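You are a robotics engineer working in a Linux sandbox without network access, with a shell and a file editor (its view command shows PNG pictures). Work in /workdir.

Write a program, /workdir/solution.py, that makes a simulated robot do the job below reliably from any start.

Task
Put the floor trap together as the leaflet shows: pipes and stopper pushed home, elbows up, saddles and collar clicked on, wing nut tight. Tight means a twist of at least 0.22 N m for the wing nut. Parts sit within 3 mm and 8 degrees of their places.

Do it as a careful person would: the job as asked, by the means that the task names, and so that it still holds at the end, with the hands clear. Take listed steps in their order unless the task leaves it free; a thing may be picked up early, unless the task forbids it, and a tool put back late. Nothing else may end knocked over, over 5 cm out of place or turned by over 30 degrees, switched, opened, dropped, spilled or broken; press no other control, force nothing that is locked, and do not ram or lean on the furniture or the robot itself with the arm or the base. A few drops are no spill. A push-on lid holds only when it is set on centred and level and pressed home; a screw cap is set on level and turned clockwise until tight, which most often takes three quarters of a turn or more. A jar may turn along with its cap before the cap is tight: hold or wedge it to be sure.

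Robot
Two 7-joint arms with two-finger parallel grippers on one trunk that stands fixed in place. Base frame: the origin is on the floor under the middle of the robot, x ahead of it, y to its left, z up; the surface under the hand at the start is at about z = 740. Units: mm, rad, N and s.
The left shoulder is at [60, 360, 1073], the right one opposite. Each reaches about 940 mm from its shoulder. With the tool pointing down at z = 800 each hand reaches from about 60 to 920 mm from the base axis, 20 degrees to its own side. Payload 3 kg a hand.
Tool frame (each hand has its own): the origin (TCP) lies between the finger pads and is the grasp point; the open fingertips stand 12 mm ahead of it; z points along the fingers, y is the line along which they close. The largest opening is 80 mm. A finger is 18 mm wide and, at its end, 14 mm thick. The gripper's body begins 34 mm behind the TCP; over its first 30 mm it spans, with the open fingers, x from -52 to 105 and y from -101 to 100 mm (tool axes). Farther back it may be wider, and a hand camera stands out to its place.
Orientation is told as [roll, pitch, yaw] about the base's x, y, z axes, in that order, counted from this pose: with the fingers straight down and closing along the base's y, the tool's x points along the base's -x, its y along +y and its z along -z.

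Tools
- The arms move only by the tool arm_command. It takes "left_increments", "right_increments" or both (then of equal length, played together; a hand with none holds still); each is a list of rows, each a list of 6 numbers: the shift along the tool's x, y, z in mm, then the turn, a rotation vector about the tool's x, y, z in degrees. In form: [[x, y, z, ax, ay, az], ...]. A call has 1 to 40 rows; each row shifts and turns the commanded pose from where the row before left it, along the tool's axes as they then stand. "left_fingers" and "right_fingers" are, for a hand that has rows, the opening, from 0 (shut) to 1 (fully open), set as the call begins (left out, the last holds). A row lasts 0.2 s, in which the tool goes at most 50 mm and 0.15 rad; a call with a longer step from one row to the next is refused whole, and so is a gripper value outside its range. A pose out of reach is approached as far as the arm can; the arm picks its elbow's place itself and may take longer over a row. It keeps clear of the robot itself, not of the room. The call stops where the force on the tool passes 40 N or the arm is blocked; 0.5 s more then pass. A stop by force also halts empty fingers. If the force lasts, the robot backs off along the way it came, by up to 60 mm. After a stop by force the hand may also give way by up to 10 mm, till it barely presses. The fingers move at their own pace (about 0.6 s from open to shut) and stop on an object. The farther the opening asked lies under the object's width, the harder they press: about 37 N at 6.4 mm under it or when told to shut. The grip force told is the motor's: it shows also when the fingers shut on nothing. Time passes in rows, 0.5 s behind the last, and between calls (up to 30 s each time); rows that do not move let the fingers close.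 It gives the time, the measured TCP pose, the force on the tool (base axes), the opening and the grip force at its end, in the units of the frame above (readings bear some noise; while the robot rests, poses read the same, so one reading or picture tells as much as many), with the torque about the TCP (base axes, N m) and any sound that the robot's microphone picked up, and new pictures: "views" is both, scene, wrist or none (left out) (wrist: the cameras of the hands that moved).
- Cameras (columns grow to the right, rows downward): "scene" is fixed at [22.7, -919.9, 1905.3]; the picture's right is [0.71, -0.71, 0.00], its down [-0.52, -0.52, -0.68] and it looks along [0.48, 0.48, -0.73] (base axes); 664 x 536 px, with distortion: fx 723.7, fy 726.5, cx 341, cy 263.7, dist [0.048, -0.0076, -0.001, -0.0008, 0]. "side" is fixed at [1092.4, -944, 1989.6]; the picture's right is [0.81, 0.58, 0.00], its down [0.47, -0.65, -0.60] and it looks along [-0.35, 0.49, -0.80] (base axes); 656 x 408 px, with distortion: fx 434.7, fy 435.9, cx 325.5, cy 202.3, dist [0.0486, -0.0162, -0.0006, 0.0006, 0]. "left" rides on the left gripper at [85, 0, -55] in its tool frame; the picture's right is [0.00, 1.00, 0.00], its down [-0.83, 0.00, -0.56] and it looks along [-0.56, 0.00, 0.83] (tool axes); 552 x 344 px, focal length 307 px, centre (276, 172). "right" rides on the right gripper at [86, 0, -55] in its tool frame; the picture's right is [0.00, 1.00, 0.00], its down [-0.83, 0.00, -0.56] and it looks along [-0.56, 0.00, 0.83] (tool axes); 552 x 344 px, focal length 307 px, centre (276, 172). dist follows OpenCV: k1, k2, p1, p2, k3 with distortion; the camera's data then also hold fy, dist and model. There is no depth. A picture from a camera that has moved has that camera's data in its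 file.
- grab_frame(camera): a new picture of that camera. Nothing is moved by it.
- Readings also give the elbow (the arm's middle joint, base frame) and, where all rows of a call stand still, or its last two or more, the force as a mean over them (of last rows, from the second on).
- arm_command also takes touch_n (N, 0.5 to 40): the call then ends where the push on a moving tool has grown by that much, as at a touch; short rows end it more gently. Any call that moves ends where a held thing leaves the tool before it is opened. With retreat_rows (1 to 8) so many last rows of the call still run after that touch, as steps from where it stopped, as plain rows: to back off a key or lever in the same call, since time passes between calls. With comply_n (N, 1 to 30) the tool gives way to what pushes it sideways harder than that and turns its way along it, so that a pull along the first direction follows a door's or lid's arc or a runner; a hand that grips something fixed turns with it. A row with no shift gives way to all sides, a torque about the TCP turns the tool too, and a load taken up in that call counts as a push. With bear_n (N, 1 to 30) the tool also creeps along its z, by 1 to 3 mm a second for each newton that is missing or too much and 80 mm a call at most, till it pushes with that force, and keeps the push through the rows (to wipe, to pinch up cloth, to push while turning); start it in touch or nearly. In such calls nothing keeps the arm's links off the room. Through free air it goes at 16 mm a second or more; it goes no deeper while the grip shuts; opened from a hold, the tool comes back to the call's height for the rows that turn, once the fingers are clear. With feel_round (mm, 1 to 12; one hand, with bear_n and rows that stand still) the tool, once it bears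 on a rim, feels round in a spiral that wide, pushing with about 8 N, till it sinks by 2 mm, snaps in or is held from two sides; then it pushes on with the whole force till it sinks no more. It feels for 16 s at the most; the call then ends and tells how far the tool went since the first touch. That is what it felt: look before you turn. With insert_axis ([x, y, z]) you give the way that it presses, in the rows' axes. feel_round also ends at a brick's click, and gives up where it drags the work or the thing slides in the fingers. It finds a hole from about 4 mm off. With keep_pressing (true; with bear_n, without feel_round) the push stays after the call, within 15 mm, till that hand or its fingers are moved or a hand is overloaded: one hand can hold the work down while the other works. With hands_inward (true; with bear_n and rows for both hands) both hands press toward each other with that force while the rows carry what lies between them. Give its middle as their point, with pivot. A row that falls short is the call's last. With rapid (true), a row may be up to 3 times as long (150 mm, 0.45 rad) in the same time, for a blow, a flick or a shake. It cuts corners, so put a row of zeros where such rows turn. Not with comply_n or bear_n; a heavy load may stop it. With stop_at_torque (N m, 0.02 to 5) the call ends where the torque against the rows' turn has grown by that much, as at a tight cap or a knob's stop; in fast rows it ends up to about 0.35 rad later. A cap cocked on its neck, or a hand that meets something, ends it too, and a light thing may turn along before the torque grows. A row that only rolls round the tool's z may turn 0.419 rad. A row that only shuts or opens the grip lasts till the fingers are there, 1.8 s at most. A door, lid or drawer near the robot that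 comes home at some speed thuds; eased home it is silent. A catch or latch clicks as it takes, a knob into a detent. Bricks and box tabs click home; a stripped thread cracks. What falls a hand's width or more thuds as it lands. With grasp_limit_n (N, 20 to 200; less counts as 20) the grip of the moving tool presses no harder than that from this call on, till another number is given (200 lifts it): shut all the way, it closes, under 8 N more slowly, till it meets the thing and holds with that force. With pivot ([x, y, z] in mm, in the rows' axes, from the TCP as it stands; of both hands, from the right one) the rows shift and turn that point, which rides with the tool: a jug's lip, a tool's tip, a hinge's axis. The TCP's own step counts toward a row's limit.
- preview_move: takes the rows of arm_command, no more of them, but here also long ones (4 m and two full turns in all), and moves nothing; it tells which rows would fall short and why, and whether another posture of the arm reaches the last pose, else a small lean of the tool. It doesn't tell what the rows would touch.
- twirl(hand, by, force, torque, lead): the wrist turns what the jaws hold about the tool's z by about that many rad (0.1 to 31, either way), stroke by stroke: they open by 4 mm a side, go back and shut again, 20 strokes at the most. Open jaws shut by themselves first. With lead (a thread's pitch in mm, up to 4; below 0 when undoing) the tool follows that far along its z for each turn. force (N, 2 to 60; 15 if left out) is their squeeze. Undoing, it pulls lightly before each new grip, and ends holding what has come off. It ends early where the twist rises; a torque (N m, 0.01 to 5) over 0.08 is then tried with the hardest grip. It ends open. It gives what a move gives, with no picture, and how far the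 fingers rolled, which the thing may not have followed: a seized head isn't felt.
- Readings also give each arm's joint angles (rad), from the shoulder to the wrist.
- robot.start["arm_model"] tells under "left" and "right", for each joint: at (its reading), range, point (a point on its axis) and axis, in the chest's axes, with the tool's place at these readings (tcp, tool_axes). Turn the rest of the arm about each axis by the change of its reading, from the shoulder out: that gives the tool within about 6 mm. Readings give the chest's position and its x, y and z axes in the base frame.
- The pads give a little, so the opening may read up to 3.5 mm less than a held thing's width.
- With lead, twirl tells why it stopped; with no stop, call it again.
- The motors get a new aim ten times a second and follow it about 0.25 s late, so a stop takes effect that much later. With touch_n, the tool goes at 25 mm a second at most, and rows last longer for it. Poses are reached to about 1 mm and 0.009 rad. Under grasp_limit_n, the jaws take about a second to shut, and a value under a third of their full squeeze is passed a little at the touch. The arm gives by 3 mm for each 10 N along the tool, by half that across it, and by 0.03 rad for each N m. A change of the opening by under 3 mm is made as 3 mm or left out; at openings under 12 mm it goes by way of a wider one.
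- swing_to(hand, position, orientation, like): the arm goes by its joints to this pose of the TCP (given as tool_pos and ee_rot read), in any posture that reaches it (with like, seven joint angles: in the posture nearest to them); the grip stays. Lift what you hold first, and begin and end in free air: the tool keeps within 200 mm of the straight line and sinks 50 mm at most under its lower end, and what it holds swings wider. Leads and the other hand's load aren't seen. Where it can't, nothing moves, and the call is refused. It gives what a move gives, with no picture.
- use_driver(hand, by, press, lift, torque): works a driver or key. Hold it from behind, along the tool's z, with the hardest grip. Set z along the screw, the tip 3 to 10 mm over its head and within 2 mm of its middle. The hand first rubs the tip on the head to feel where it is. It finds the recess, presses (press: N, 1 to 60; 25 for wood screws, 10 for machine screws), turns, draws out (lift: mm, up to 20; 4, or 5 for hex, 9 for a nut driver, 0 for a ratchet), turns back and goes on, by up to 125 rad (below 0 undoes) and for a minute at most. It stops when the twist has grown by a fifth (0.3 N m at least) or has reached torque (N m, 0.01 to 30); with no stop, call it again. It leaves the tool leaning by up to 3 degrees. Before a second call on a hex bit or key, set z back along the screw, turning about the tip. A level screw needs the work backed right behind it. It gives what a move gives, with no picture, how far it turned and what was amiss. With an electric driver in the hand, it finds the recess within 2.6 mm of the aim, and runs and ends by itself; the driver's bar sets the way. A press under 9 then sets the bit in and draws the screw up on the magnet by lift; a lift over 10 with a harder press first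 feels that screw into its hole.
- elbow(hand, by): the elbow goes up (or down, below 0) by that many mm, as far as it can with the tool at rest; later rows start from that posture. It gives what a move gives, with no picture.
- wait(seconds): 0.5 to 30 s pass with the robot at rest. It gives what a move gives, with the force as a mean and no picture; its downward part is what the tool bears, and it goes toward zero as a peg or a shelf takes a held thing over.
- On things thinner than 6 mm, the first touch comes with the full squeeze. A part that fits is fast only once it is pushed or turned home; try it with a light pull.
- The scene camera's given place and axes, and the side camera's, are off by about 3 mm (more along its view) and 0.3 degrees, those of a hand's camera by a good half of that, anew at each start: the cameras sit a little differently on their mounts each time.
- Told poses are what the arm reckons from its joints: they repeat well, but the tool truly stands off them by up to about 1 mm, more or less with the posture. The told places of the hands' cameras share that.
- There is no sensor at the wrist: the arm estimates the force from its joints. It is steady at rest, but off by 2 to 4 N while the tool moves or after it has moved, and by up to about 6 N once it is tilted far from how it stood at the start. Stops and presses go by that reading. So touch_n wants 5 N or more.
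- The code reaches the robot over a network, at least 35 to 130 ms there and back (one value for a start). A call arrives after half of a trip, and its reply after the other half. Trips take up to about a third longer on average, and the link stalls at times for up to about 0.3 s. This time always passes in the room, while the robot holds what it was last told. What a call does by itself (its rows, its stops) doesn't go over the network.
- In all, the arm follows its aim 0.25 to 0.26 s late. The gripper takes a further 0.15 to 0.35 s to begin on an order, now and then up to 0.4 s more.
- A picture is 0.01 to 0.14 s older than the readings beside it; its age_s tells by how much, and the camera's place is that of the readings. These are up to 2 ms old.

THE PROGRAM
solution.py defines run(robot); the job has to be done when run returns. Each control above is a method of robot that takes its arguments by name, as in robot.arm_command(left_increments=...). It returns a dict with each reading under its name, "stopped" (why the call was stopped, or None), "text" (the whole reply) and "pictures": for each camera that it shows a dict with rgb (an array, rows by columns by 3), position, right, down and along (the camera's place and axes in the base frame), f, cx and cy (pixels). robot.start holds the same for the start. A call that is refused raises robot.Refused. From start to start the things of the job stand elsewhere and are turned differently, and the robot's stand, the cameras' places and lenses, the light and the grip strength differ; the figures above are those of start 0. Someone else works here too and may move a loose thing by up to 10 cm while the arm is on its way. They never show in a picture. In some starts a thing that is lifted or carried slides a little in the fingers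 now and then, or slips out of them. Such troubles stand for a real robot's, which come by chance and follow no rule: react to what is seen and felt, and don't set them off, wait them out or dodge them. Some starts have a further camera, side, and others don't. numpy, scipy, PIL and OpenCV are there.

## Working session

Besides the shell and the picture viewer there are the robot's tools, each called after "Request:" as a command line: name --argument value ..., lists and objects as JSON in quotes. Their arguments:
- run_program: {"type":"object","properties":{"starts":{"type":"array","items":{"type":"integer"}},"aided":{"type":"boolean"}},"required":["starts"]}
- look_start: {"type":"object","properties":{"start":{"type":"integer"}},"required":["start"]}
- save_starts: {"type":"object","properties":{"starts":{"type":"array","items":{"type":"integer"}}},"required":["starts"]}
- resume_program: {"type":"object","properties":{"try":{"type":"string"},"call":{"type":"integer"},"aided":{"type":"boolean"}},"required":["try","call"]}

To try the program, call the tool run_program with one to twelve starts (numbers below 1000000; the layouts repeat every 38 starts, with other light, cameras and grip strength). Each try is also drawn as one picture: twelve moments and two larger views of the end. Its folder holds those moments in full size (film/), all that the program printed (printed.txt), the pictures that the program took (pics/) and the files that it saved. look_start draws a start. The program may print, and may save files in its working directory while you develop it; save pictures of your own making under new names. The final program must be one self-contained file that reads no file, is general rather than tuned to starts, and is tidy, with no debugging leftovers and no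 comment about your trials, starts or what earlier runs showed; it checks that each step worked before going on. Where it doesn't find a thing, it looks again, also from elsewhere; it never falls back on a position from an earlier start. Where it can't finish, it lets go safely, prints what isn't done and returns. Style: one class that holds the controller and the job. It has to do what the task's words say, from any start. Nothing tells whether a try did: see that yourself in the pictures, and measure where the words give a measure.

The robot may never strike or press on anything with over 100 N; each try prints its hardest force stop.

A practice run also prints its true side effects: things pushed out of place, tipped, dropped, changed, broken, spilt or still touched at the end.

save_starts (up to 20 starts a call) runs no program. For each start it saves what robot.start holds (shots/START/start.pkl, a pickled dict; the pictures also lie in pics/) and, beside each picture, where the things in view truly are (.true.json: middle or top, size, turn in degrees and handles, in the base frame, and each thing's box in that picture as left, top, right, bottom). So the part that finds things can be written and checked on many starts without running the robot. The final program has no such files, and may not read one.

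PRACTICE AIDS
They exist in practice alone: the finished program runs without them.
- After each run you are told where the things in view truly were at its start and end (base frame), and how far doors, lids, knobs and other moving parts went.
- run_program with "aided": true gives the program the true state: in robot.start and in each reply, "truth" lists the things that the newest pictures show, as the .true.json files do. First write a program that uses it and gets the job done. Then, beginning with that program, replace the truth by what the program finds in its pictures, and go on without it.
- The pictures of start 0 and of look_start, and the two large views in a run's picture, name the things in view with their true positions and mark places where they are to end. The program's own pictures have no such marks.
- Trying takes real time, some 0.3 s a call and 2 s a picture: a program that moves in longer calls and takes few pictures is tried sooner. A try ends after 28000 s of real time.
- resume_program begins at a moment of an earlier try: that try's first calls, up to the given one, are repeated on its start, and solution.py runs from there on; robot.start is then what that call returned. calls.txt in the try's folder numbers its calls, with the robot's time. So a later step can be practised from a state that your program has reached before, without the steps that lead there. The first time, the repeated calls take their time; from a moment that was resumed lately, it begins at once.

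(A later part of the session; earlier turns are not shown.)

```bash
cd /workdir; cat src/p3*.py src/p4*.py
```

```text
# ---------------------------------------------------------------- the things of the job

TABLE, BOARD = 740.0, 12.0  # the table's height, and the thickness of the trap's board
LYING = turn(Y, 90)  # puts a solid's z along x
ACROSS = np.array([[0, 0, 1, 0], [1, 0, 0, 0], [0, 1, 0, 0], [0, 0, 0, 1.0]])  # a profile in y and z
BENCH = box(-198, 470, -598, 598, -60, -BOARD)  # the bench top, in the frame of the trap that is screwed onto it
INLETS, BLANK = (-72, 72, -144), 144  # where the sockets point


def trap_solids():
    """The origin lies on the board, under the rod; the outlet's socket points along x."""
    solids = [box(-164.5, 104.5, -194.4, 194.4, -BOARD, 0), tube(51.6, 55, 0, 105), tube(0, 4, 0, 169.8),
              tube(27.3, 29, 50, 85, shift(z=62) @ LYING)]
    solids += [tube(22.3, 24, 50, 81, turn(Z, a) @ shift(z=25) @ LYING) for a in (*INLETS, BLANK)]
    for foot in (turn(Z, a) @ shift(103, y) for a in INLETS for y in (31, -31)):
        solids += [tube(0, 8, 0, 3, foot), tube(0, 3.2, 3, 21, foot)]
    return solids


def saddle_solids():
    a = np.radians(np.linspace(0, 180, 9))
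    arch = [prism([(r * np.cos(k), 22 + r * np.sin(k)) for r, k in ((21.2, u), (26.5, u), (26.5, v), (21.2, v))],
                  -7, 7, ACROSS) for u, v in zip(a, a[1:])]
    return arch + [box(-6.8, 6.8, -13.8, 13.8, 45, 57.6)] + [tube(5, 7.8, 0, 24, shift(y=y)) for y in (31, -31)]


def octagon(radius):
    a = np.radians(22.5 + 45 * np.arange(8))
    return radius / np.cos(np.pi / 8) * np.c_[np.cos(a), np.sin(a)]


def finger_solids(width):
    """Both fingers, in the tool's frame."""
    near = width / 2
    tip = [(near, -8), (near + 14, -8), (near + 13, 12), (near, 12)]
    root = [(near + 4, -34), (near + 25, -34), (near + 24, -22), (near + 14, -8), (near + 2, -8)]
    return [prism(profile, -half, half, turn(Z, a) @ ACROSS) for a in (0, 180) for profile, half in ((tip, 9), (root, 10.5))]


def rest(height, pitch=0.0, roll=0.0):
    return shift(z=height) @ turn(Y, pitch) @ turn(X, roll)


def pinch(frame, width, cost=0.0, gap=6.0):
    """A place where the pads can take a part: at the frame's origin, closing along its y."""
    return Record(frame=frame, width=width, cost=cost, opening=min(80.0, width + 2 * gap))


def kind(solids, colour, rests, pinches=(), count=1, yaws=range(0, 360, 15), twins=turns(Z, 360), holder=(), slides=False):
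    """A kind of thing. It rests on a surface in one of these ways, of which the first is in its holder, if it has one;
    these yaws make it look different there, and the twins are the turns that leave it alike."""
    return Record(solids=solids, colour=colour, rests=np.array(rests), pinches=pinches, count=count, yaws=np.array(yaws),
                  twins=twins, holder=list(holder), slides=slides, points=outline(solids, 1000 * Z, 6)[0], grips=None,
                  postures={})


WING = [(7, 3.2), (17.2, 5.5), (21.7, 17.9), (14.2, 21.1), (7, 11.4)]
KINDS = {
    "trap": kind(trap_solids(), "brown", [rest(BOARD)], yaws=range(0, 360, 10)),
    "leaflet": kind([box(0, 3, -210, 210, 0, 297)], "pale", [rest(1, 26.8)], yaws=range(-60, 61, 5),
                    holder=[box(-8, 8, -228, 228, 0, 303, rest(1, 26.8))]),
    "lid": kind(
        [tube(4.4, 50, 0, 7), tube(4.4, 58, 7, 11), tube(4.4, 16, 11, 25)], "pale", [rest(0)],
        [pinch(turn(Z, a) @ shift(z=z), 32, (z - 21) / 5, 9) for a in range(0, 180, 30) for z in (21, 23.5)],
        yaws=[0], twins=turns(Z, 10)),
    "branch": kind(
        [tube(16.8, 20, -97.5, -31.5, LYING), tube(0, 23.5, -31.5, 0, LYING), tube(21.7, 23.5, -10, 52),
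         tube(0, 15, -19, -10), box(-17, 17, -17, 17, -25, -19.3)], "pale", [rest(25, -3.3)],
        [pinch(shift(z=z) @ turn(Z, a), 47, (z - 19) / 12 + abs(a) / 30) for z in (19, 31, 43) for a in (0, 30, -30, 90)]
        + [pinch(shift(-52), 40, 1.0)], count=3, yaws=range(0, 360, 10)),
    "outlet": kind(
        [tube(21.8, 25, -50, 26, LYING), tube(25.1, 28.5, 26, 50, LYING)], "pale", [rest(31.3, -1.7), rest(27.3, -2.6)],
        [pinch(shift(x) @ turn(X, roll), width, cost, gap)
         for x, width, cost in ((-34, 50, 1), (-18, 50, 0.4), (-2, 50, 0), (12, 50, 0.2), (38, 57, 0.6))
         for roll, gap in ((0, 6), (0, 15), (15, 11), (-15, 11))],
        twins=turns(X, 5), holder=[box(-48, 32, -33, 33, 0, 14)]),
    "stopper": kind(
        [tube(0, 20, -21.5, -3.4, LYING), prism(octagon(22.7), -3.4, 21.5, LYING)], "pale", [rest(22.7)],
        [pinch(shift(x, 0, z), 45.4, (x - 10) / 15 + z / 10) for x in (10, 13.5, 17) for z in (0, 6)]
        + [pinch(shift(z=z) @ turn(Z, 90), 43, 1.0) for z in (3, 15)] + [pinch(shift(4), 45.4, 3)], twins=turns(X, 45)),
    "collar": kind(
        [tube(55.4, 58.8, 0, 8), tube(51.6, 58.8, 8, 38)], "grey", [rest(0)],
        [pinch(turn(Z, a) @ shift(0, 54, z), 9.6, (z - 31) / 10) for a in range(0, 360, 20) for z in (31, 35)],
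        yaws=[0], twins=turns(Z, 10)),
    "baffle": kind(
        [box(-2, 2, -42, 42, 0, 69.5), box(-2, 2, -16, 16, 69.5, 86)], "blue", [rest(4.2, 2.1)],
        [pinch(shift(z=80.5), 32), pinch(shift(z=82.5), 32, 0.5)] + [pinch(shift(x, 0, 81), 32, 4) for x in (8.5, -8.5)],
        twins=turns(Z, 180), holder=[box(-18, 18, -50, 50, 0, 21)]),
    "bung": kind(
        [tube(0, 17, 0, 3), tube(0, 19.8, 2.6, 14), tube(0, 23.5, 14, 17), box(-14.7, 14.7, -5.8, 5.8, 17, 32.6)], "red", [rest(0)],
        [pinch(shift(z=z) @ turn(Z, a), width, (z - 27) / 10 + a / 200) for z in (27, 30.5) for a, width in ((0, 12), (90, 30))]
        + [pinch(shift(z=15.5) @ turn(Z, a), 47, 1.5) for a in range(0, 180, 15)],
        count=3, yaws=range(0, 180, 15), twins=turns(Z, 180), slides=True),
    "saddle": kind(
        saddle_solids(), "black", [rest(8.3, 91), rest(0)],
        [pinch(shift(x, 0, z), 28, abs(x) / 10 + (z - 53) / 10) for x in (0, 5, -5) for z in (53, 56)]
        + [pinch(shift(-5, y, 8), 15.6, 1) for y in (31, -31)] + [pinch(shift(-5, 0, 49.5) @ turn(X, 90), 17, 1)]
        + [pinch(shift(-5, 0, 22) @ turn(X, a) @ shift(y=23), 7.5, 1.5) for a in (32, 148)],
        count=3, twins=turns(Z, 180), slides=True),
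    "nut": kind(
        [tube(4.15, 9, 0, 12)] + [prism(WING, -2, 2, turn(Z, a) @ turn(X, 90)) for a in (0, 180)], "brass", [rest(0)],
        [pinch(shift(z=z), 18, (z - 11) / 3 + (8 - gap) / 4, gap) for z in (11, 13.5) for gap in (8, 4)]
        + [pinch(shift(z=17) @ turn(Z, 90), 43, 3)], yaws=range(0, 180, 15), twins=turns(Z, 180), slides=True),
}


def middle_of(kind, pose):
    return apply(pose, (kind.points.min(0) + kind.points.max(0)) / 2)


def nearest_twin(kind, pose, other):
    """Of the poses in which a part looks as in this one, the one that is turned least against another."""
    poses = pose @ kind.twins
    return poses[np.sum(poses[:, :3, :3] * other[:3, :3], (1, 2)).argmax()]


def off_rest(kind, poses):
    """By how many degrees a part in each of these poses is tilted against its nearest way of resting."""
    return np.degrees(np.arccos(np.clip(poses[..., 2, :3] @ kind.rests[:, 2, :3].T, -1, 1))).min(-1)


def lie(kind, up):
    """The pose in which a part stands over the origin with this direction of its own upwards."""
    pose = turn(unit(np.cross(up, Z) + 1e-6 * X), angle(up, Z))
    return shift(*-middle_of(kind, pose)[:2], -apply(pose, kind.points)[:, 2].min()) @ pose


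def tumbles(kind):
    """Poses that stand for all the ways in which a fallen part may lie."""
    ups = list(kind.rests[:, 2, :3])
    for up in unit(np.array(sorted(lattice(*[range(-3, 4)] * 3), key=norm)[1:])):
        if angle(np.vstack(np.array(ups) @ kind.twins[:, :3, :3]), up).min() > 18:
            ups.append(up)
    return [lie(kind, up) for up in ups]


def goal(name, seats, way, depth, force, anvil, spread=0, snaps=False, lean=50, drop=0):
    """Where a part goes: the poses that count as its place, each with a cost, and the last stretch of its way there.
    It takes a push of up to this force; fingertips, this far spread, can press on it at the anvil. It drops the rest."""
    return Record(kind=KINDS[name], name=name, seats=np.array([seat for seat, _ in seats]), costs=[cost for _, cost in seats],
                  way=way, depth=depth, force=force, anvil=anvil, spread=spread, snaps=snaps, lean=lean, drop=drop, refits=0)


def upright(name, place, step, depth, force, anvil, **more):
    return goal(name, [(place @ yaw, 0) for yaw in turns(Z, step)], -Z, depth, force, anvil, **more)


def socket(name, bearing, radius, height, depth, back, rolls=(0,), **more):
    place = turn(Z, bearing) @ shift(radius, 0, height)
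    seats = [(place @ turn(X, roll), abs(roll) / 60) for roll in rolls]
    return goal(name, seats, -place[:3, 0], depth, 34, back * X, snaps=True, **more)


def leaflet_steps():
    """The goals in the leaflet's order, in the trap's frame."""
    return [
        upright("baffle", shift(24, 0, 56), 180, 49, 0, 86 * Z, lean=85, drop=21),
        socket("outlet", 0, 109, 62, 26, 50, range(-40, 41, 10), spread=42),
        socket("stopper", BLANK, 80.5, 25, 22, 21.5, (0, 15, -15)),
        *(socket("branch", a, 156.5, 25.6, 22, 23.5, lean=12) for a in INLETS),
        *(upright("saddle", turn(Z, a) @ shift(103, 0, 3), 180, 20, 34, 57.6 * Z, snaps=True) for a in INLETS),
        *(upright("bung", turn(Z, a) @ shift(156.5, 0, 63) @ turn(Z, 90 - a), 180, 14, 24, 32.6 * Z) for a in INLETS),
        upright("collar", shift(z=97), 20, 8, 6, (13, 0, 38), spread=80, snaps=True),
        upright("lid", shift(z=128), 30, 42, 12, 25 * Z, spread=16),
        upright("nut", shift(z=161), 30, 9, 6, None, lean=1, drop=8),
    ]


# ---------------------------------------------------------------- fitting models to the edges in pictures

def make_view(picture, tool, camera, width):
    rgb = cv2.GaussianBlur(np.asarray(picture["rgb"], np.float32), (0, 0), 0.7) + 12
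    return Record(tool=tool, pose=tool @ camera, f=picture["f"], centre=np.array([picture["cx"], picture["cy"]]) - 0.5,
                  size=np.array(rgb.shape[1::-1]), rgb=rgb, likeness={}, fingers=placed(finger_solids(width), tool),
                  slopes=[cv2.Sobel(rgb, -1, dx, 1 - dx, scale=0.125) for dx in (1, 0)])


def project(view, points):
    """Pixels and depths of points, and which of them lie within the picture."""
    seen = (points - view.pose[:3, 3]) @ view.pose[:3, :3]
    depth = np.maximum(seen[..., 2], 1.0)
    pixels = view.centre + view.f * seen[..., :2] / depth[..., None]
    return pixels, depth, (depth > 20) & np.all((pixels > 2) & (pixels < view.size - 3), axis=-1)


def sample(image, pixels):
    pixels = pixels.astype(np.float32)
    return cv2.remap(image, pixels[..., 0], pixels[..., 1], cv2.INTER_LINEAR, borderMode=cv2.BORDER_REPLICATE)


def visible_edges(view, solids, others):
    """The model's edge points that a view shows: each with its pixel, its outward normal there, and a weight."""
    eye = view.pose[:3, 3]
    away = np.median([norm(s.at[:3, 3] - eye) for s in solids])
    points, tangents = outline(solids, eye, np.clip(4 * away / view.f, 1.2, 5))
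    inside = project(view, points)[2]
    points, tangents = points[inside], tangents[inside]
    rays = points - eye
    sides, length = unit(np.cross(rays, tangents)), norm(rays)
    one, other = (first_hit(solids, eye, rays + k * sides) for k in (0.7, -0.7))
    sides[other > one] *= -1
    beyond = np.maximum(one, other) * length - length
    free = (first_hit(others, eye, rays, -1.0) * length > length - 4) & (first_hit(view.fingers, eye, rays, -1.5) > 1)
    creased = np.abs(one + other - 2) * length > 0.45
    keep = free & creased & (beyond > -1.5) & (norm(np.cross(unit(rays), tangents)) > 0.25)
    points, tangents, sides = points[keep], tangents[keep], sides[keep]
    pixels, depth, _ = project(view, points)
    normals = unit(project(view, points + 0.1 * tangents)[0] - pixels)[:, ::-1] * [1, -1]
    gain = 10 * np.sum((project(view, points + 0.1 * sides)[0] - pixels) * normals, 1, keepdims=True)
    _, patch, crowd = np.unique(pixels // 3 @ (1, 1000), return_inverse=True, return_counts=True)
    rim = beyond[keep] > 5
    return Record(points=points, pixels=pixels, normals=normals * np.sign(gain), rates=sides * np.abs(gain), rim=rim,
                  weights=np.where(rim, 1.0, 0.35) / crowd[patch], slack=np.hypot(0.6, 0.25 * view.f / depth))


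def edge_peaks(view, edges, steps):
    """Across each edge point, at these offsets in pixels: how clear an edge peaks there, and exactly where."""
    at = edges.pixels[:, None] + edges.normals[:, None] * steps[:, None]
    dx, dy = (sample(slope, at) for slope in view.slopes)
    nx, ny = edges.normals.T[:, :, None, None]
    across, along = norm(dx * nx + dy * ny), norm(dy * nx - dx * ny)
    before, after = np.roll(across, 1, 1), np.roll(across, -1, 1)
    strength = (across - 1.5 * along) / sample(view.rgb, at).mean(2) - 0.008
    strength = np.maximum(strength, 0) * (across >= before) * (across > after)
    strength[:, [0, -1]] = 0
    offset = 0.5 * (after - before) / np.maximum(2 * across - before - after, 1e-6)
    return strength / (strength + 0.03), steps + np.clip(offset, -0.5, 0.5) * (steps[1] - steps[0])


def best_offsets(clarity, places, rates, weights, slack, prior, generator):
    """The motion, in standard deviations, that brings most edge points onto peaks: by annealed random search."""
    count, middle = rates.shape[1], places.shape[1] // 2
    mean, spread = np.zeros(count), np.eye(count) * 1.2
    rows = np.arange(len(rates))[:, None] * places.shape[1]
    for stage in range(6):
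        tolerance = max(1.0, 0.22 * np.median(norm(rates @ spread))) / 0.7
        blurred = clarity.astype(np.float32)
        for _ in range(3):
            wider = cv2.GaussianBlur(clarity.astype(np.float32), (0, 1), tolerance, borderType=cv2.BORDER_CONSTANT)
            blurred = np.minimum(wider * tolerance * 2.5, cv2.dilate(blurred, np.ones((1, 2 * int(tolerance) + 1))))
        tries = mean + generator.standard_normal((900 if stage == 0 else 300, count)) @ spread.T
        tries[0], tries[1] = mean, 0
        columns = np.clip(rates @ tries.T / 0.7 + middle + 0.5, 0, 2 * middle).astype(int)
        scores = weights @ blurred.ravel()[rows + columns] / weights.sum() - prior * np.sum((tries - 0) ** 2, 1)
        best = tries[np.argsort(-scores)[:20]]
        mean = best[0]
        spread = np.linalg.cholesky((best - mean).T @ (best - mean) / 20 + 0.05 * spread @ spread.T)
    return mean


def fit(solids, pose, frame, leeway, views, others=(), rounds=3):
    """Moves a model, by about so many mm and degrees in a frame's axes, till its edges lie on those in the views."""
    leeway = np.array(leeway, float)
    free, total, generator = leeway > 0, np.zeros(6), np.random.default_rng(0)
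    result = Record(pose=pose, quality=0.0, seen=0.0, moved=total, information=np.zeros((6, 6)))
    for stage in range(rounds):
        model = placed(solids, result.pose)
        sights = [(view, visible_edges(view, model, others)) for view in views]
        sights = [(view, edges) for view, edges in sights if len(edges.points) > 3]
        if not sights:
            result.quality = 0.0
            break
        points, push, weights, slack = (np.concatenate([getattr(edges, name) for _, edges in sights])
                                        for name in ("points", "rates", "weights", "slack"))
        twist = np.radians(np.cross(points - frame[:3, 3] - frame[:3, :3] @ total[:3], push))
        full = np.c_[push @ frame[:3, :3], twist @ frame[:3, :3]]
        rates, scale = (full * leeway)[:, free], (1.0, 0.25, 0.0)[min(stage, 2)]
        steps = 0.7 * np.arange(-(reach := int(np.clip(3.5 * scale * norm(rates).max(), 7, 90))), reach + 1)
        clarity, places = map(np.vstack, zip(*(edge_peaks(view, edges, steps) for view, edges in sights)))
        step = np.zeros(free.sum())
        if scale:
            few = slice(None, None, 1 + len(rates) // 350)
            step = scale * best_offsets(clarity[few], places[few], scale * rates[few], weights[few], slack[few],
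                                        0.004 * scale ** 2, generator)
        for width in (1.6, 1.3, 1.0, 1.0):
            gaps = places - (rates @ step)[:, None]
            support = clarity * np.exp(-0.5 * (gaps / (width * slack[:, None])) ** 2)
            pick = np.arange(len(gaps)), support.argmax(1)
            trust = weights * support[pick] / slack ** 2 * min(0.3, 60 / len(rates))
            normal = (rates.T * trust) @ rates + np.eye(len(step))
            step += np.linalg.solve(normal, rates.T @ (trust * gaps[pick]) - step - total[free] / leeway[free])
        total[free] += step * leeway[free]
        result = Record(pose=frame @ nudge(total) @ inverse(frame) @ pose, quality=weights @ support[pick] / weights.sum(),
                        seen=weights.sum(), moved=total, information=(full.T * trust) @ full)
    return result


def calibrate(views, trap):
    """From one hand's views of the trap: where its camera truly sits on the tool, and where the trap stands."""
    mount, doubt = np.zeros(6), np.array([3, 3, 3, 0.2, 0.2, 0.2, 9, 9, 0.5, 0.02, 0.02, 3])
    for leeway in ([4, 4, 4, 0.4, 0.4, 1.0], [1.5, 1.5, 1.5, 0.4, 0.4, 0.5]):
        frame = trap @ shift(z=40)
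        normal = np.diag(doubt ** -2.0)
        pull = -normal @ np.r_[mount, 0, 0, trap[2, 3] - TABLE - BOARD, 0, 0, 0]
        for view in views:
            view.pose = view.tool @ CAMERA @ nudge(mount)
            found = fit(KINDS["trap"].solids, trap, frame, leeway, [view])
            if found.quality > 0.25 and found.seen > 300:
                camera = inverse(frame) @ view.pose
                effect = np.transpose([difference(np.eye(4), camera @ nudge(e) @ inverse(camera)) for e in np.eye(6) / 100])
                rates = np.c_[-100 * effect, np.eye(6)]
                noise = np.linalg.inv(found.information + 0.01 * np.eye(6)) + np.diag([0.25] * 3 + [0.05] * 3) ** 2
                normal += rates.T @ np.linalg.solve(noise, rates)
                pull += rates.T @ np.linalg.solve(noise, found.moved)
        step = np.linalg.solve(normal, pull)
        mount, trap = mount + step[:6], trap @ shift(*step[6:9]) @ turn(Z, step[11])
    return CAMERA @ nudge(mount), trap
```

```bash
cd /workdir; cat src/p5*.py
```

```text
# ---------------------------------------------------------------- finding things by their colours

CELL, LAYER, CORNER, CELLS = 4.0, 6.0, np.array([380.0, -780.0]), (190, 390)  # the grid over the table
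SPOTS = lattice(*(a + CELL * np.arange(n) for a, n in zip(CORNER, CELLS)), [TABLE]).reshape(*CELLS, 3)
ANY = (-9, 9)
COLOURS = {  # against the table's wood: the ranges of greyness, redness, brightness and gloom
    "pale": ((0.19, 0.55), (-1, 0.0), (-0.9, 9), ANY),
    "grey": ((0.15, 0.55), (-1, 0.0), (-9, 0.45), ANY),
    "black": ((-9, 0.55), (-1, 0.05), (-9, 0.3), (0.25, 9)),
    "blue": ((0.47, 9), (-1, 0.0), ANY, ANY),
    "red": (ANY, (0.25, 9), ANY, ANY),
    "brass": ((-9, -0.2), (-1, 0.3), ANY, ANY),
    "brown": ((-0.04, 0.17), (0.022, 0.2), (-9, 0.2), ANY),
}


def tones(rgb):
    red, green, blue = np.moveaxis(np.log(rgb), -1, 0)
    brightness = (red + green + blue) / 3
    return np.stack([blue - red, red - green, brightness, blue - red - brightness / 5], -1)


def wood_tones(views):
    """The tones of the table, which fills most of these views."""
    grid = lattice(np.arange(500, 950, 8.0), np.arange(-600, 600, 8.0), [TABLE])
    pixels = [(view, *project(view, grid)) for view in views]
    found = np.vstack([tones(sample(view.rgb, at[inside][None])[0]) for view, at, _, inside in pixels if inside.any()])
    return np.median(found[found[:, 0] < np.percentile(found[:, 0], 55)], 0)


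def likeness(view, colour):
    """For each pixel, from 0 to 1, how much it looks like the colour."""
    if colour not in view.likeness:
        low, high = np.transpose(COLOURS[colour])
        tone = tones(view.rgb) - view.wood
        inside = np.minimum(tone - low, high - tone) / [0.1, 0.05, 0.4, 0.1]
        view.likeness[colour] = np.clip(0.5 + inside.min(-1), 0, 1).astype(np.float32)
    return view.likeness[colour]


def uncovered(view, solids):
    """A picture that is 0 where the fingers or these solids show, and 1 elsewhere."""
    mask = np.ones(view.rgb.shape[:2], np.float32)
    for solid in (*view.fingers, *solids):
        pixels, depth, inside = project(view, outline([solid], view.pose[:3, 3], 8)[0])
        if inside.any():
            hull = cv2.convexHull(pixels[depth > 20].round().astype(np.int32))
            cv2.fillConvexPoly(mask, hull, 0)
    return cv2.erode(mask, np.ones((3, 3)))


def colour_volume(views, colour, known, layers):
    """For the cells of each layer over the table: how well the views that see them agree on the colour there."""
    sums = np.zeros((layers, *CELLS, 2), np.float32)
    for view in views:
        free = uncovered(view, known)
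        image = np.dstack([likeness(view, colour) * free, free])
        lens = np.array([[view.f, 0, view.centre[0]], [0, view.f, view.centre[1]], [0, 0, 1]]) @ inverse(view.pose)[:3]
        for k in range(layers):
            plane = lens @ [[0, CELL, CORNER[0]], [CELL, 0, CORNER[1]], [0, 0, TABLE + (k + 0.5) * LAYER], [0, 0, 1]]
            depth = plane[2, 0] * np.arange(CELLS[1]) + plane[2, 1] * np.arange(CELLS[0])[:, None] + plane[2, 2]
            layer = cv2.warpPerspective(image, plane, CELLS[::-1], flags=cv2.INTER_LINEAR | cv2.WARP_INVERSE_MAP)
            sums[k] += layer * np.where(depth > 20, (300 / np.maximum(depth, 200)) ** 2, 0).astype(np.float32)[..., None]
    return (sums[..., 0] / (sums[..., 1] + 0.25)) ** 2


def stencil(solids, count=140):
    """Points inside a resting model, its pipes filled, and points just around it, low enough to lie within the layers."""
    solids = [tube(0, s.outer, s.low, s.high, s.at) if s.corners is None and s.inner < 30 else s for s in solids]
    edges = outline(solids, 1000 * Z, 10)[0]
    low, high = edges.min(0) - [14, 14, 0], np.minimum(edges.max(0) + [14, 14, 0], [999, 999, 83])
    points = np.random.default_rng(0).uniform(np.maximum(low, [-999, -999, 0]), high, (20000, 3))
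    gaps = distance(solids, points)
    return points[gaps < 0.5][:count], points[(gaps > 5) & (gaps < 13)][:count]


def guesses(kind, resting, yaws, volume, floor, allowed, count):
    """The poses, on a floor this high over the table, at which the kind's shape best fills its colour's volume."""
    inside, around = stencil(placed(kind.solids, resting))
    points = np.vstack([inside, around])
    weights = np.r_[np.full(len(inside), 1 / len(inside)), np.full(len(around), -0.7 / len(around))].astype(np.float32)
    rows, columns = np.nonzero(allowed)
    a, b, c, d = rows.min(), rows.max() + 1, columns.min(), columns.max() + 1
    padded, scores = np.pad(volume, ((0, 0), (70, 70), (70, 70))), []
    for yaw in yaws:
        cells = (apply(shift(z=floor) @ turn(Z, yaw), points) / [CELL, CELL, LAYER] + [70.5, 70.5, 0]).astype(int)
        scores.append(sum(w * padded[k, a + i:b + i, c + j:d + j] for w, (i, j, k) in zip(weights, cells)))
    scores, found = np.array(scores) * allowed[a:b, c:d], []
    for _ in range(count):
        k, i, j = np.unravel_index(scores.argmax(), scores.shape)
        if scores[k, i, j] > 0.01:
            found.append((scores[k, i, j], shift(*SPOTS[a + i, c + j] + floor * Z) @ turn(Z, yaws[k]) @ resting))
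        scores[np.arange(k - 2, k + 3) % len(yaws), max(i - 4, 0):i + 5, max(j - 4, 0):j + 5] = 0
    return found


def contrast(solids, colour, views, others):
    """How much more of the colour the views show just inside the model's outline than just outside it."""
    gains = [np.zeros(1)]
    for view in views:
        edges = visible_edges(view, solids, others)
        if (rim := edges.rim).any():
            steps = edges.normals[rim, None] * edges.slack[rim, None, None] * np.array([-2.6, 2.6])[:, None]
            gains.append(sample(likeness(view, colour), edges.pixels[rim, None] + steps) @ [1, -1])
    return np.concatenate(gains).mean()


def best_views(views, point, others, count):
    """The views that show a point nearest and unhidden."""
    def rank(view):
        eye, (pixel, depth, inside) = view.pose[:3, 3], project(view, point)
        hidden = first_hit([*view.fingers, *others], eye, (point - eye)[None])[0] < 0.9
        return depth * (1 + (np.abs(pixel - view.centre) / view.centre).max() ** 4) + 1e3 * hidden + 1e4 * (not inside)

    return sorted(views, key=rank)[:count]


def settle(kind, pose, views, others, leeway, rounds=3, tilting=False):
    """Fits a thing that rests on a level surface, or one that may also tilt and rise, and rates the fit."""
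    middle = middle_of(kind, pose)
    spin = 140 * leeway / max(50.0, norm(np.ptp(kind.points, axis=0)))
    leeway = [leeway, leeway, 0.5 * leeway * tilting, spin * tilting, spin * tilting, spin * (tilting or len(kind.yaws) > 1)]
    ends = [middle] if kind.pinches else [middle + side * kind.points[:, 1].max() * pose[:3, 1] for side in (-0.9, 0.9)]
    views = [view for end in ends for view in best_views(views, np.minimum(end, (np.inf, np.inf, TABLE + 50)), others, 4)]
    found = fit(kind.solids, pose, shift(*middle), leeway, views, others, rounds)
    found.score = found.quality + 0.5 * contrast(placed(kind.solids, found.pose), kind.colour, views, others)
    return found


def refine(kind, pose, views, others, tilting=False):
    """The best of the fits that start from a pose, with the thing turned about and, if it is large, moved sideways."""
    middle, leeway = shift(*middle_of(kind, pose)), 3 if kind.pinches else 6
    tries = [middle @ turn(Z, yaw) @ inverse(middle) @ pose for yaw in kind.yaws if yaw % (45 if kind.pinches else 180) == 0]
    if tilting:
        tries += [pose @ turn(axis, by) for axis in (X, Y, Z) for by in (20, -20, 45, -45, 90, -90, 180)]
    if not kind.pinches:
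        tries = [pose @ shift(y=y) for pose in tries for y in range(-120, 121, 24)]
    best = max((settle(kind, pose, views, others, leeway, 2, tilting) for pose in tries), key=lambda found: found.score)
    return settle(kind, best.pose, views, others, 1.5, 3, tilting)


def overlap(kind, pose, solids):
    """The share of a model's outline that lies within these solids."""
    return np.mean(distance(solids, apply(pose, kind.points)) < -1.5)


def search(kind, views, known, floors, count=1, fallen=False):
    """The best rated places, apart from each other, where things of a kind rest or, if fallen, lie anyhow.
    The floors tell, for each height over the table, the cells at which a thing may stand at that height."""
    volume = colour_volume(views, kind.colour, known, 16)
    lies, yaws, each = (tumbles(kind), range(0, 360, 15), 2) if fallen else (kind.rests, kind.yaws, 3 + 4 * count)
    tries = [guess for resting in lies for floor, allowed in floors.items() if allowed.any()
             for guess in guesses(kind, resting, yaws, volume, floor, allowed, each)]
    tries = [pose for _, pose in sorted(tries, key=lambda guess: -guess[0])[:6 + 6 * count + 48 * fallen]]
    leeway, fits = 4 if kind.pinches else 15, []
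    for _ in range(2):
        fits += [settle(kind, pose, views, known, leeway, 2, fallen) for pose in tries]
        fits.sort(key=lambda found: -found.score)
        tries = [found.pose for found in fits[:1 + 2 * count + 9 * fallen]]
    places, taken = [], list(known)
    for found in fits:
        apart = all(norm(middle_of(kind, found.pose) - middle_of(kind, other.pose)) > 36 for other in places)
        if len(places) < count and apart and overlap(kind, found.pose, taken) < 0.03:
            places.append(refine(kind, found.pose, views, known, fallen))
            taken += placed(kind.solids, places[-1].pose)
    for view in views:
        view.likeness.clear()
    return places
```

```bash
cd /workdir; cat src/p6*.py
```

```text
# ---------------------------------------------------------------- room for the hand

FINE, ORIGIN, EXTENT = 2.0, np.array([350.0, -780.0]), (400, 780)  # the grid of the height maps
WIDENINGS = np.r_[2, 4:77:6]  # how far each height map spreads what stands on the table
HEADROOM = np.array([1, 3, 8, 12, 18])  # the margins over the first of them


def relief(solids):
    """Height maps of the table with these solids on it, one for each widening."""
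    heights = np.full(EXTENT, TABLE, np.float32)
    for solid in solids:
        eye = solid.at[:3, 3] + 1e5 * Z
        rim = (outline([solid], eye, 10)[0][:, :2] - ORIGIN) / FINE
        (a, c), (b, d) = np.clip([rim.min(0) - 2, rim.max(0) + 4], 0, EXTENT).astype(int)
        rays = lattice(ORIGIN[0] + FINE * np.arange(a, b), ORIGIN[1] + FINE * np.arange(c, d), [TABLE]) - eye
        tops = eye[2] + rays[:, 2] * first_hit([solid], eye, rays, -0.5) - 0.5
        heights[a:b, c:d] = np.maximum(heights[a:b, c:d], tops.reshape(b - a, d - c))
    maps = [heights]
    for step in np.diff(WIDENINGS, prepend=0) / FINE:
        disc = np.hypot(*np.ogrid[-step:step + 1, -step:step + 1]) < step + 0.3
        maps.append(cv2.dilate(maps[-1], disc.astype(np.uint8)))
    return np.stack(maps[1:])


def cells_under(points):
    return np.moveaxis(np.clip((points[..., :2] - ORIGIN) / FINE + 0.5, 0, np.subtract(EXTENT, 1)).astype(np.int32), -1, 0)


def headroom(ground, points, margins):
    return points[..., 2] - ground[(margins, *cells_under(points))] - HEADROOM[margins]


def crowding(ground, points, margins):
    """A cost for each row of points: endless where one is within its margin, and growing with those within the next."""
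    near = np.sum(headroom(ground, points, margins + 1) < 0, -1)
    return np.where(headroom(ground, points, margins).min(-1) < 0, np.inf, np.log1p(near) / 3)


def crust(low, high, spacing=12):
    """Points all over the faces of a box."""
    points = lattice(*(np.linspace(a, b, 2 + int((b - a) / spacing)) for a, b in zip(low, high)))
    return points[np.any(np.isclose(points, low) | np.isclose(points, high), 1)]


def body_points():
    """The gripper's body, the box on its back, the camera and its stalk."""
    body = crust((-17, -101, -100), (17, 101, -34))
    body[:, 0] *= np.interp(body[:, 2], (-100, -34), (1.8, 1))
    return np.vstack([body, crust((-52, -18, -80), (-30, 18, -44)), crust((72, -13, -82), (108, 13, -47)),
                      np.linspace((25, 0, -88), (75, 0, -64), 5)])


BODY, FINGERS = body_points(), outline(finger_solids(2), -1000 * Z, 6)[0]


def finger_points(width):
    return FINGERS + np.multiply.outer(np.asarray(width) / 2 - 1, np.sign(FINGERS) * Y)


def hand_points(tools, *widths):
    """Points on the hand, with its fingers at each of these widths, and the margin that each needs."""
    points = np.concatenate([np.broadcast_to(BODY, (len(tools), *BODY.shape)), *map(finger_points, widths)], 1)
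    return points @ tools[:, :3, :3].transpose(0, 2, 1) + tools[:, None, :3, 3], 1 * (np.arange(points.shape[1]) < len(BODY))


def arm_balls(chain, joints):
    """The middles and radii of balls that fill the last link, the wrist and the forearm."""
    tools, points, axes = forward(chain, joints)
    elbow, wrist, inward = points[:, 3], points[:, 5], -axes[:, 5] * np.sign(chain.points[0, 1])
    middles = [tools[:, :3] @ (0, y, z, 1) for y, z in ((-62, -128), (0, -135), (0, -165), (0, -200), (0, -245))]
    middles += [wrist + inward * out + (elbow - wrist) * back for out, back in
                ((-10, 0), (30, 0), (70, 0), (70, 0.1), (62, 0.2), (50, 0.3), (32, 0.42), (10, 0.55))]
    return np.stack(middles, 1), np.array([26] + [45] * 4 + [56] * 8)


def arm_room(ground, middles, radii):
    """How far the nearest of each row of balls is from what stands on the table."""
    above = np.maximum(middles[..., 2] - ground[(slice(None), *cells_under(middles))], 0)
    return (np.hypot(above, np.r_[0, WIDENINGS[:-1]][:, None, None]).min(0) - radii).min(-1)


# ---------------------------------------------------------------- choosing grips and ways

SWERVES = np.vstack([lattice((0,), (0, 6, -6, 12, -12, 19, -19), (0, 0.5, -0.5, 1, -1)),
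                     lattice((8, -8, 15, -15), (0, 9, -9, 18, -18), (0, 0.7, -0.7))])  # degrees of roll and yaw, and an offset


def grips_of(kind):
    """The tool's poses, in the part's frame, at which shut fingers meet the part at one of its pinches alone."""
    if kind.grips is None:
        grips = [Record(**vars(p), tool=p.frame @ turn(Y, lean) @ DOWN @ turn(Z, flip) @ shift(z=-PAD))
                 for p in kind.pinches for lean in range(0, 360, 5 if kind.slides else 10) for flip in (0, 180)]
        grips = [g for g in grips if distance(kind.solids, apply(g.tool, finger_points(g.width))).min() > -0.8]
        for grip in grips:
            seen = apply(inverse(grip.tool @ CAMERA), kind.points)
            grip.cost += 1 - np.mean(np.all(np.abs(seen[:, :2]) < seen[:, 2:] * (0.9, 0.56), 1))
        kind.grips = Record(**{name: np.array([getattr(g, name) for g in grips]) for name in ("tool", "width", "opening", "cost")})
    return kind.grips


def similar_grips(kind, index):
    tools = grips_of(kind).tool
    return (norm((tools - tools[index])[:, :3, 3]) < 9) & (norm((tools - tools[index])[:, :3, 2]) < 0.3)


def leaning(tools):
    return np.degrees(np.arccos(np.clip(-tools[..., 2, 2], -1, 1)))


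def own_costs(kind, pose):
    """For each grip, the cost of the hand's lean and of its passing the part itself, straight down or up."""
    key = tuple(pose[2, :3].round(2) + 0.0)
    if key not in kind.postures:
        grips, raised = grips_of(kind), shift(*([700, 0, 1000] - pose[:3, 3])) @ pose
        tools = raised @ grips.tool
        costs = crowding(relief(placed(kind.solids, raised)), *hand_points(tools, grips.opening))
        kind.postures[key] = np.where(leaning(tools) < 85, 0.3 * costs + (leaning(tools) / 30) ** 2, np.inf)
    return kind.postures[key]


def tool_costs(chain, tools, ground, *widths):
    """For each of the tool's poses, the cost of how near the arm comes to its limits and to the things."""
    costs = np.full(len(tools), np.inf)
    near = np.flatnonzero(norm(tools[:, :3] @ (0, 0, -207, 1) - chain.points[0]) < 815)
    for part in np.array_split(near, 1 + len(near) // 500):
        costs[part] = crowding(ground, *hand_points(tools[part], *(width[part] for width in widths)))
    free = np.flatnonzero(np.isfinite(costs))
    for part in np.array_split(free, 1 + len(free) // 1000) if len(free) else ():
        joints, reached = postures(chain, tools[part])
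        strain = np.interp(joints[:, 3], (0.58, 0.7, 0.95), (8, 0.75, 0)) + 0.2 * joints[:, 4] ** 2
        room = arm_room(ground, *arm_balls(chain, joints))
        costs[part] += np.where(reached & (room > 1), strain + np.interp(room, (1, 8, 16), (15, 2, 0)), np.inf)
    return costs


def holding_costs(chain, kind, poses, wanted, ground):
    """The cost of holding a part at each of these poses (rows) by each of the wanted grips (columns)."""
    grips = grips_of(kind)
    costs = np.where(wanted, [own_costs(kind, pose) for pose in poses], np.inf)
    row, column = np.nonzero(np.isfinite(costs))
    costs[row, column] += tool_costs(chain, poses[row] @ grips.tool[column], ground, grips.opening[column], grips.width[column])
    return costs


def cost_of(leg):
    return leg.cost


def cheapest(costs, count=24):
    return np.isfinite(costs) & (np.argsort(np.argsort(costs)) < count)


def swerved(tools, openings, swerve):
    """The tool's poses and openings, askew and off centre. The shutting fingers draw a light part into line."""
    offsets = swerve[2] * (80 - openings) / 2
    turned = turn(Z, swerve[1]) @ tools @ turn(X, swerve[0])
    turned[..., 3] += (tools - turned) @ (0, 0, PAD, 1) + turned[..., 1] * offsets[..., None]
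    return turned, openings + 2 * np.abs(offsets)


def taking_costs(chains, kind, pose, ground):
    """The cost of taking a part where it rests, for each swerve, arm and grip; swerves count only where they are needed."""
    grips, own = grips_of(kind), own_costs(kind, pose)
    costs = np.full((len(SWERVES), len(chains), len(own)), np.inf)
    costs[0] = [holding_costs(chain, kind, pose[None], True, ground)[0] for chain in chains]
    if kind.slides and costs.min() > 5:
        ground, able = np.maximum(ground, relief(placed(kind.solids, pose))), np.isfinite(own)
        for row, swerve in zip(costs[1:], SWERVES[1:]):
            if not swerve[0] or costs.min() > 12:
                tools, openings = swerved(pose @ grips.tool[able], grips.opening[able], swerve)
                extra = own[able] + abs(swerve[0]) / 2 + abs(swerve[1]) / 4 + (openings - grips.opening[able]) / 12
                row[:, able] = [tool_costs(chain, tools, ground, openings) + extra for chain in chains]
    return costs + grips.cost


def seating_costs(chains, goal, ground):
    """The cost of bringing a part home, for each arm, seat and grip."""
    grips, entries = grips_of(goal.kind), shift(*-goal.way * (goal.depth + 8)) @ goal.seats
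    level = leaning(goal.seats[:, None] @ grips.tool) <= goal.lean
    seats = [holding_costs(chain, goal.kind, goal.seats, level, ground) for chain in chains]
    entries = [holding_costs(chain, goal.kind, entries, np.isfinite(costs), ground) for chain, costs in zip(chains, seats)]
    return np.maximum(seats, entries) + np.c_[goal.costs] + grips.cost


def stretches(goals):
    """The solids of these goals' parts, both in their seats and just before them."""
    return [solid for goal in goals for back in (0, goal.depth + 8)
            for solid in placed(goal.kind.solids, shift(*-goal.way * back) @ goal.seats[0])]


def remaining(goal, pose):
    """How far a part at this pose still has to go along its goal's way, and how far beside that way it is."""
    offset = goal.seats[0, :3, 3] - goal.drop * Z - pose[:3, 3]
    return offset @ goal.way, norm(np.cross(offset, goal.way))


def gap_to(solids, thing):
    return distance(solids, apply(thing.pose, thing.kind.points)).min()


def best_leg(thing, takes, gives, ends, last):
    """The cheapest arm, grip and end to bring a part to."""
    totals = takes.min(0)[:, None] + gives
    arm, end, grip = np.unravel_index(totals.argmin(), totals.shape)
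    return Record(thing=thing, cost=totals[arm, end, grip], arm=arm, grip=grip, swerve=SWERVES[takes[:, arm, grip].argmin()],
                  end=ends[end], last=last, tow=None)


def detour(chains, thing, takes, gives, stops, ground):
    """The first leg of the cheapest way home by way of one or more of the stops."""
    kind, grips = thing.kind, grips_of(thing.kind)
    rests = np.array([shift(700, 0, TABLE) @ resting for resting in kind.rests[bool(kind.holder):]])
    bare = crowding(relief([]), *hand_points((rests[:, None] @ grips.tool).reshape(-1, 4, 4), np.tile(grips.opening, len(rests))))
    handy = cheapest(np.sum(bare.reshape(len(rests), -1) + [own_costs(kind, pose) for pose in rests], 0) + grips.cost)
    holds = np.array([holding_costs(chain, kind, stops, cheapest(take) | cheapest(give) | handy, ground)
                      for chain, take, give in zip(chains, takes.min(0), gives)]) + 2
    for _ in range(3):
        onward = np.c_[(holds + gives[:, None]).min((0, 2))]
        gives = np.minimum(gives, (holds + onward).min(1) + grips.cost)
    return best_leg(thing, takes, holds + onward, stops, False)


def free_stops(kind, trap, ground, lies=None, count=14):
    """Poses, spread over the bench, at which a part can be set down clear of all else, on the board or beside it."""
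    lies = [yaw @ resting for resting in (kind.rests[bool(kind.holder):] if lies is None else lies) for yaw in turns(Z, 30)]
    if not lies:
        return []
    lies = np.array([shift(*-middle_of(kind, lie)[:2]) @ lie for lie in lies])
    shadows = np.array([apply(lie, kind.points[::3]) * (1, 1, 0) for lie in lies])
    spots = lattice(np.arange(460, 860, 20.0), np.arange(-600, 601, 20.0), [TABLE])
    spots = spots[inset(BENCH, trap, spots) > 72]
    edges = np.array([inset(KINDS["trap"].solids[0], trap, shadows + spot) for spot in spots])
    raised = inset(KINDS["trap"].solids[0], trap, spots) > 0
    spots[:, 2] += BOARD * raised
    fits = np.where(raised[:, None], edges.min(2) > 3, edges.max(2) < -15)
    fits &= [headroom(ground, shadows + spot, 2).min(1) > -HEADROOM[2] - 1 for spot in spots]
    around = np.minimum(spots[:, 2] - ground[(slice(None), *cells_under(spots))], 0).mean(0)
    merit, stops = fits.mean(1) + around / 50 - spots[:, 0] / 500, []
    for _ in range(count):
        best = np.argmax(np.where(fits.any(1), merit, -np.inf))
        stops += list(shift(*spots[best]) @ lies[fits[best]])
        fits[norm(spots - spots[best]) < 90] = False
    return np.array(stops)


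def righting(chains, thing, takes, trap, ground):
    """The leg that tips a fallen part as far towards a way of resting as one grip allows."""
    kind, up = thing.kind, thing.pose[2, :3]
    for share in (0.85, 0.7, 0.55, 0.4):
        lies = [lie(kind, apply(turn(unit(np.cross(up, aim)), share * angle(up, aim)), up)) for aim in kind.rests[:, 2, :3]]
        stops = free_stops(kind, trap, ground, lies, 6)
        holds = np.array([holding_costs(chain, kind, stops, np.isfinite(take), ground) for chain, take in zip(chains, takes.min(0))])
        leg = best_leg(thing, takes, holds + np.c_[off_rest(kind, stops)] / 10, stops, False)
        if leg.cost < 40:
            break
    return leg


def hauling(chains, ring, thing, ground):
    """Where to set a ring over a part, and by how much to draw it then so that a hand gets at the part."""
    points, middle = apply(thing.pose, thing.kind.points), middle_of(thing.kind, thing.pose)
    spots = lattice(*[np.arange(-28, 29, 2.0)] * 2, [0]) + (*middle[:2], points[:, 2].min() + 5)
    spots = spots[norm((points[::3] - spots[:, None])[..., :2]).max(1) < 48]
    around, best = np.maximum(ground, relief(placed(thing.kind.solids, thing.pose))), Record(cost=np.inf)
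    for length, way in product((150, 115, 80), turns(Z, 15)[:, :3, 0]) if len(spots) else ():
        track = np.vstack([ring.points[::4] + gone * way for gone in np.linspace(0, length, 6)])
        clear = spots[headroom(ground, track + spots[:, None], 0).min(1) > 0]
        if len(clear):
            ends, drawn = shift(*clear[np.argmax(clear @ way)]) @ turns(Z, 20), shift(*(length - 10) * way) @ thing.pose
            costs = np.array([holding_costs(chain, ring, ends, True, around) for chain in chains])
            costs += [holding_costs(chain, ring, shift(*length * way) @ ends, np.isfinite(cost), ground) for chain, cost in zip(chains, costs)]
            if costs.min() < best.cost:
                costs += taking_costs(chains, thing.kind, drawn, ground).min()
                best = min(best, Record(cost=costs.min(), costs=costs, ends=ends, haul=length * way, load=thing), key=cost_of)
    return best


def pressing(chains, goal, pose, ground):
    """The arm and the tool's pose with which the fingertips touch a part at its anvil, and what that costs."""
    around = shift(*(pose - goal.seats[0])[:3, 3]) @ goal.seats @ shift(*goal.anvil)
    tools = np.array([at @ turn(Y, lean) @ DOWN @ flip for at in around for lean in range(-60, 61, 15) for flip in turns(Z, 180)])
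    tools = np.array([tool @ shift(-9 * np.sign((goal.way @ tool[:3, 0]).round(1)), 0, -12) for tool in tools])
    spread = np.full(len(tools), float(goal.spread))
    costs = [tool_costs(chain, shift(*-6 * goal.way) @ tools, ground, spread) for chain in chains]
    costs += angle(tools[:, :3, 2], goal.way) / 30
    arm, best = np.unravel_index(costs.argmin(), costs.shape)
    return Record(arm=arm, tool=tools[best], cost=costs[arm, best])
```

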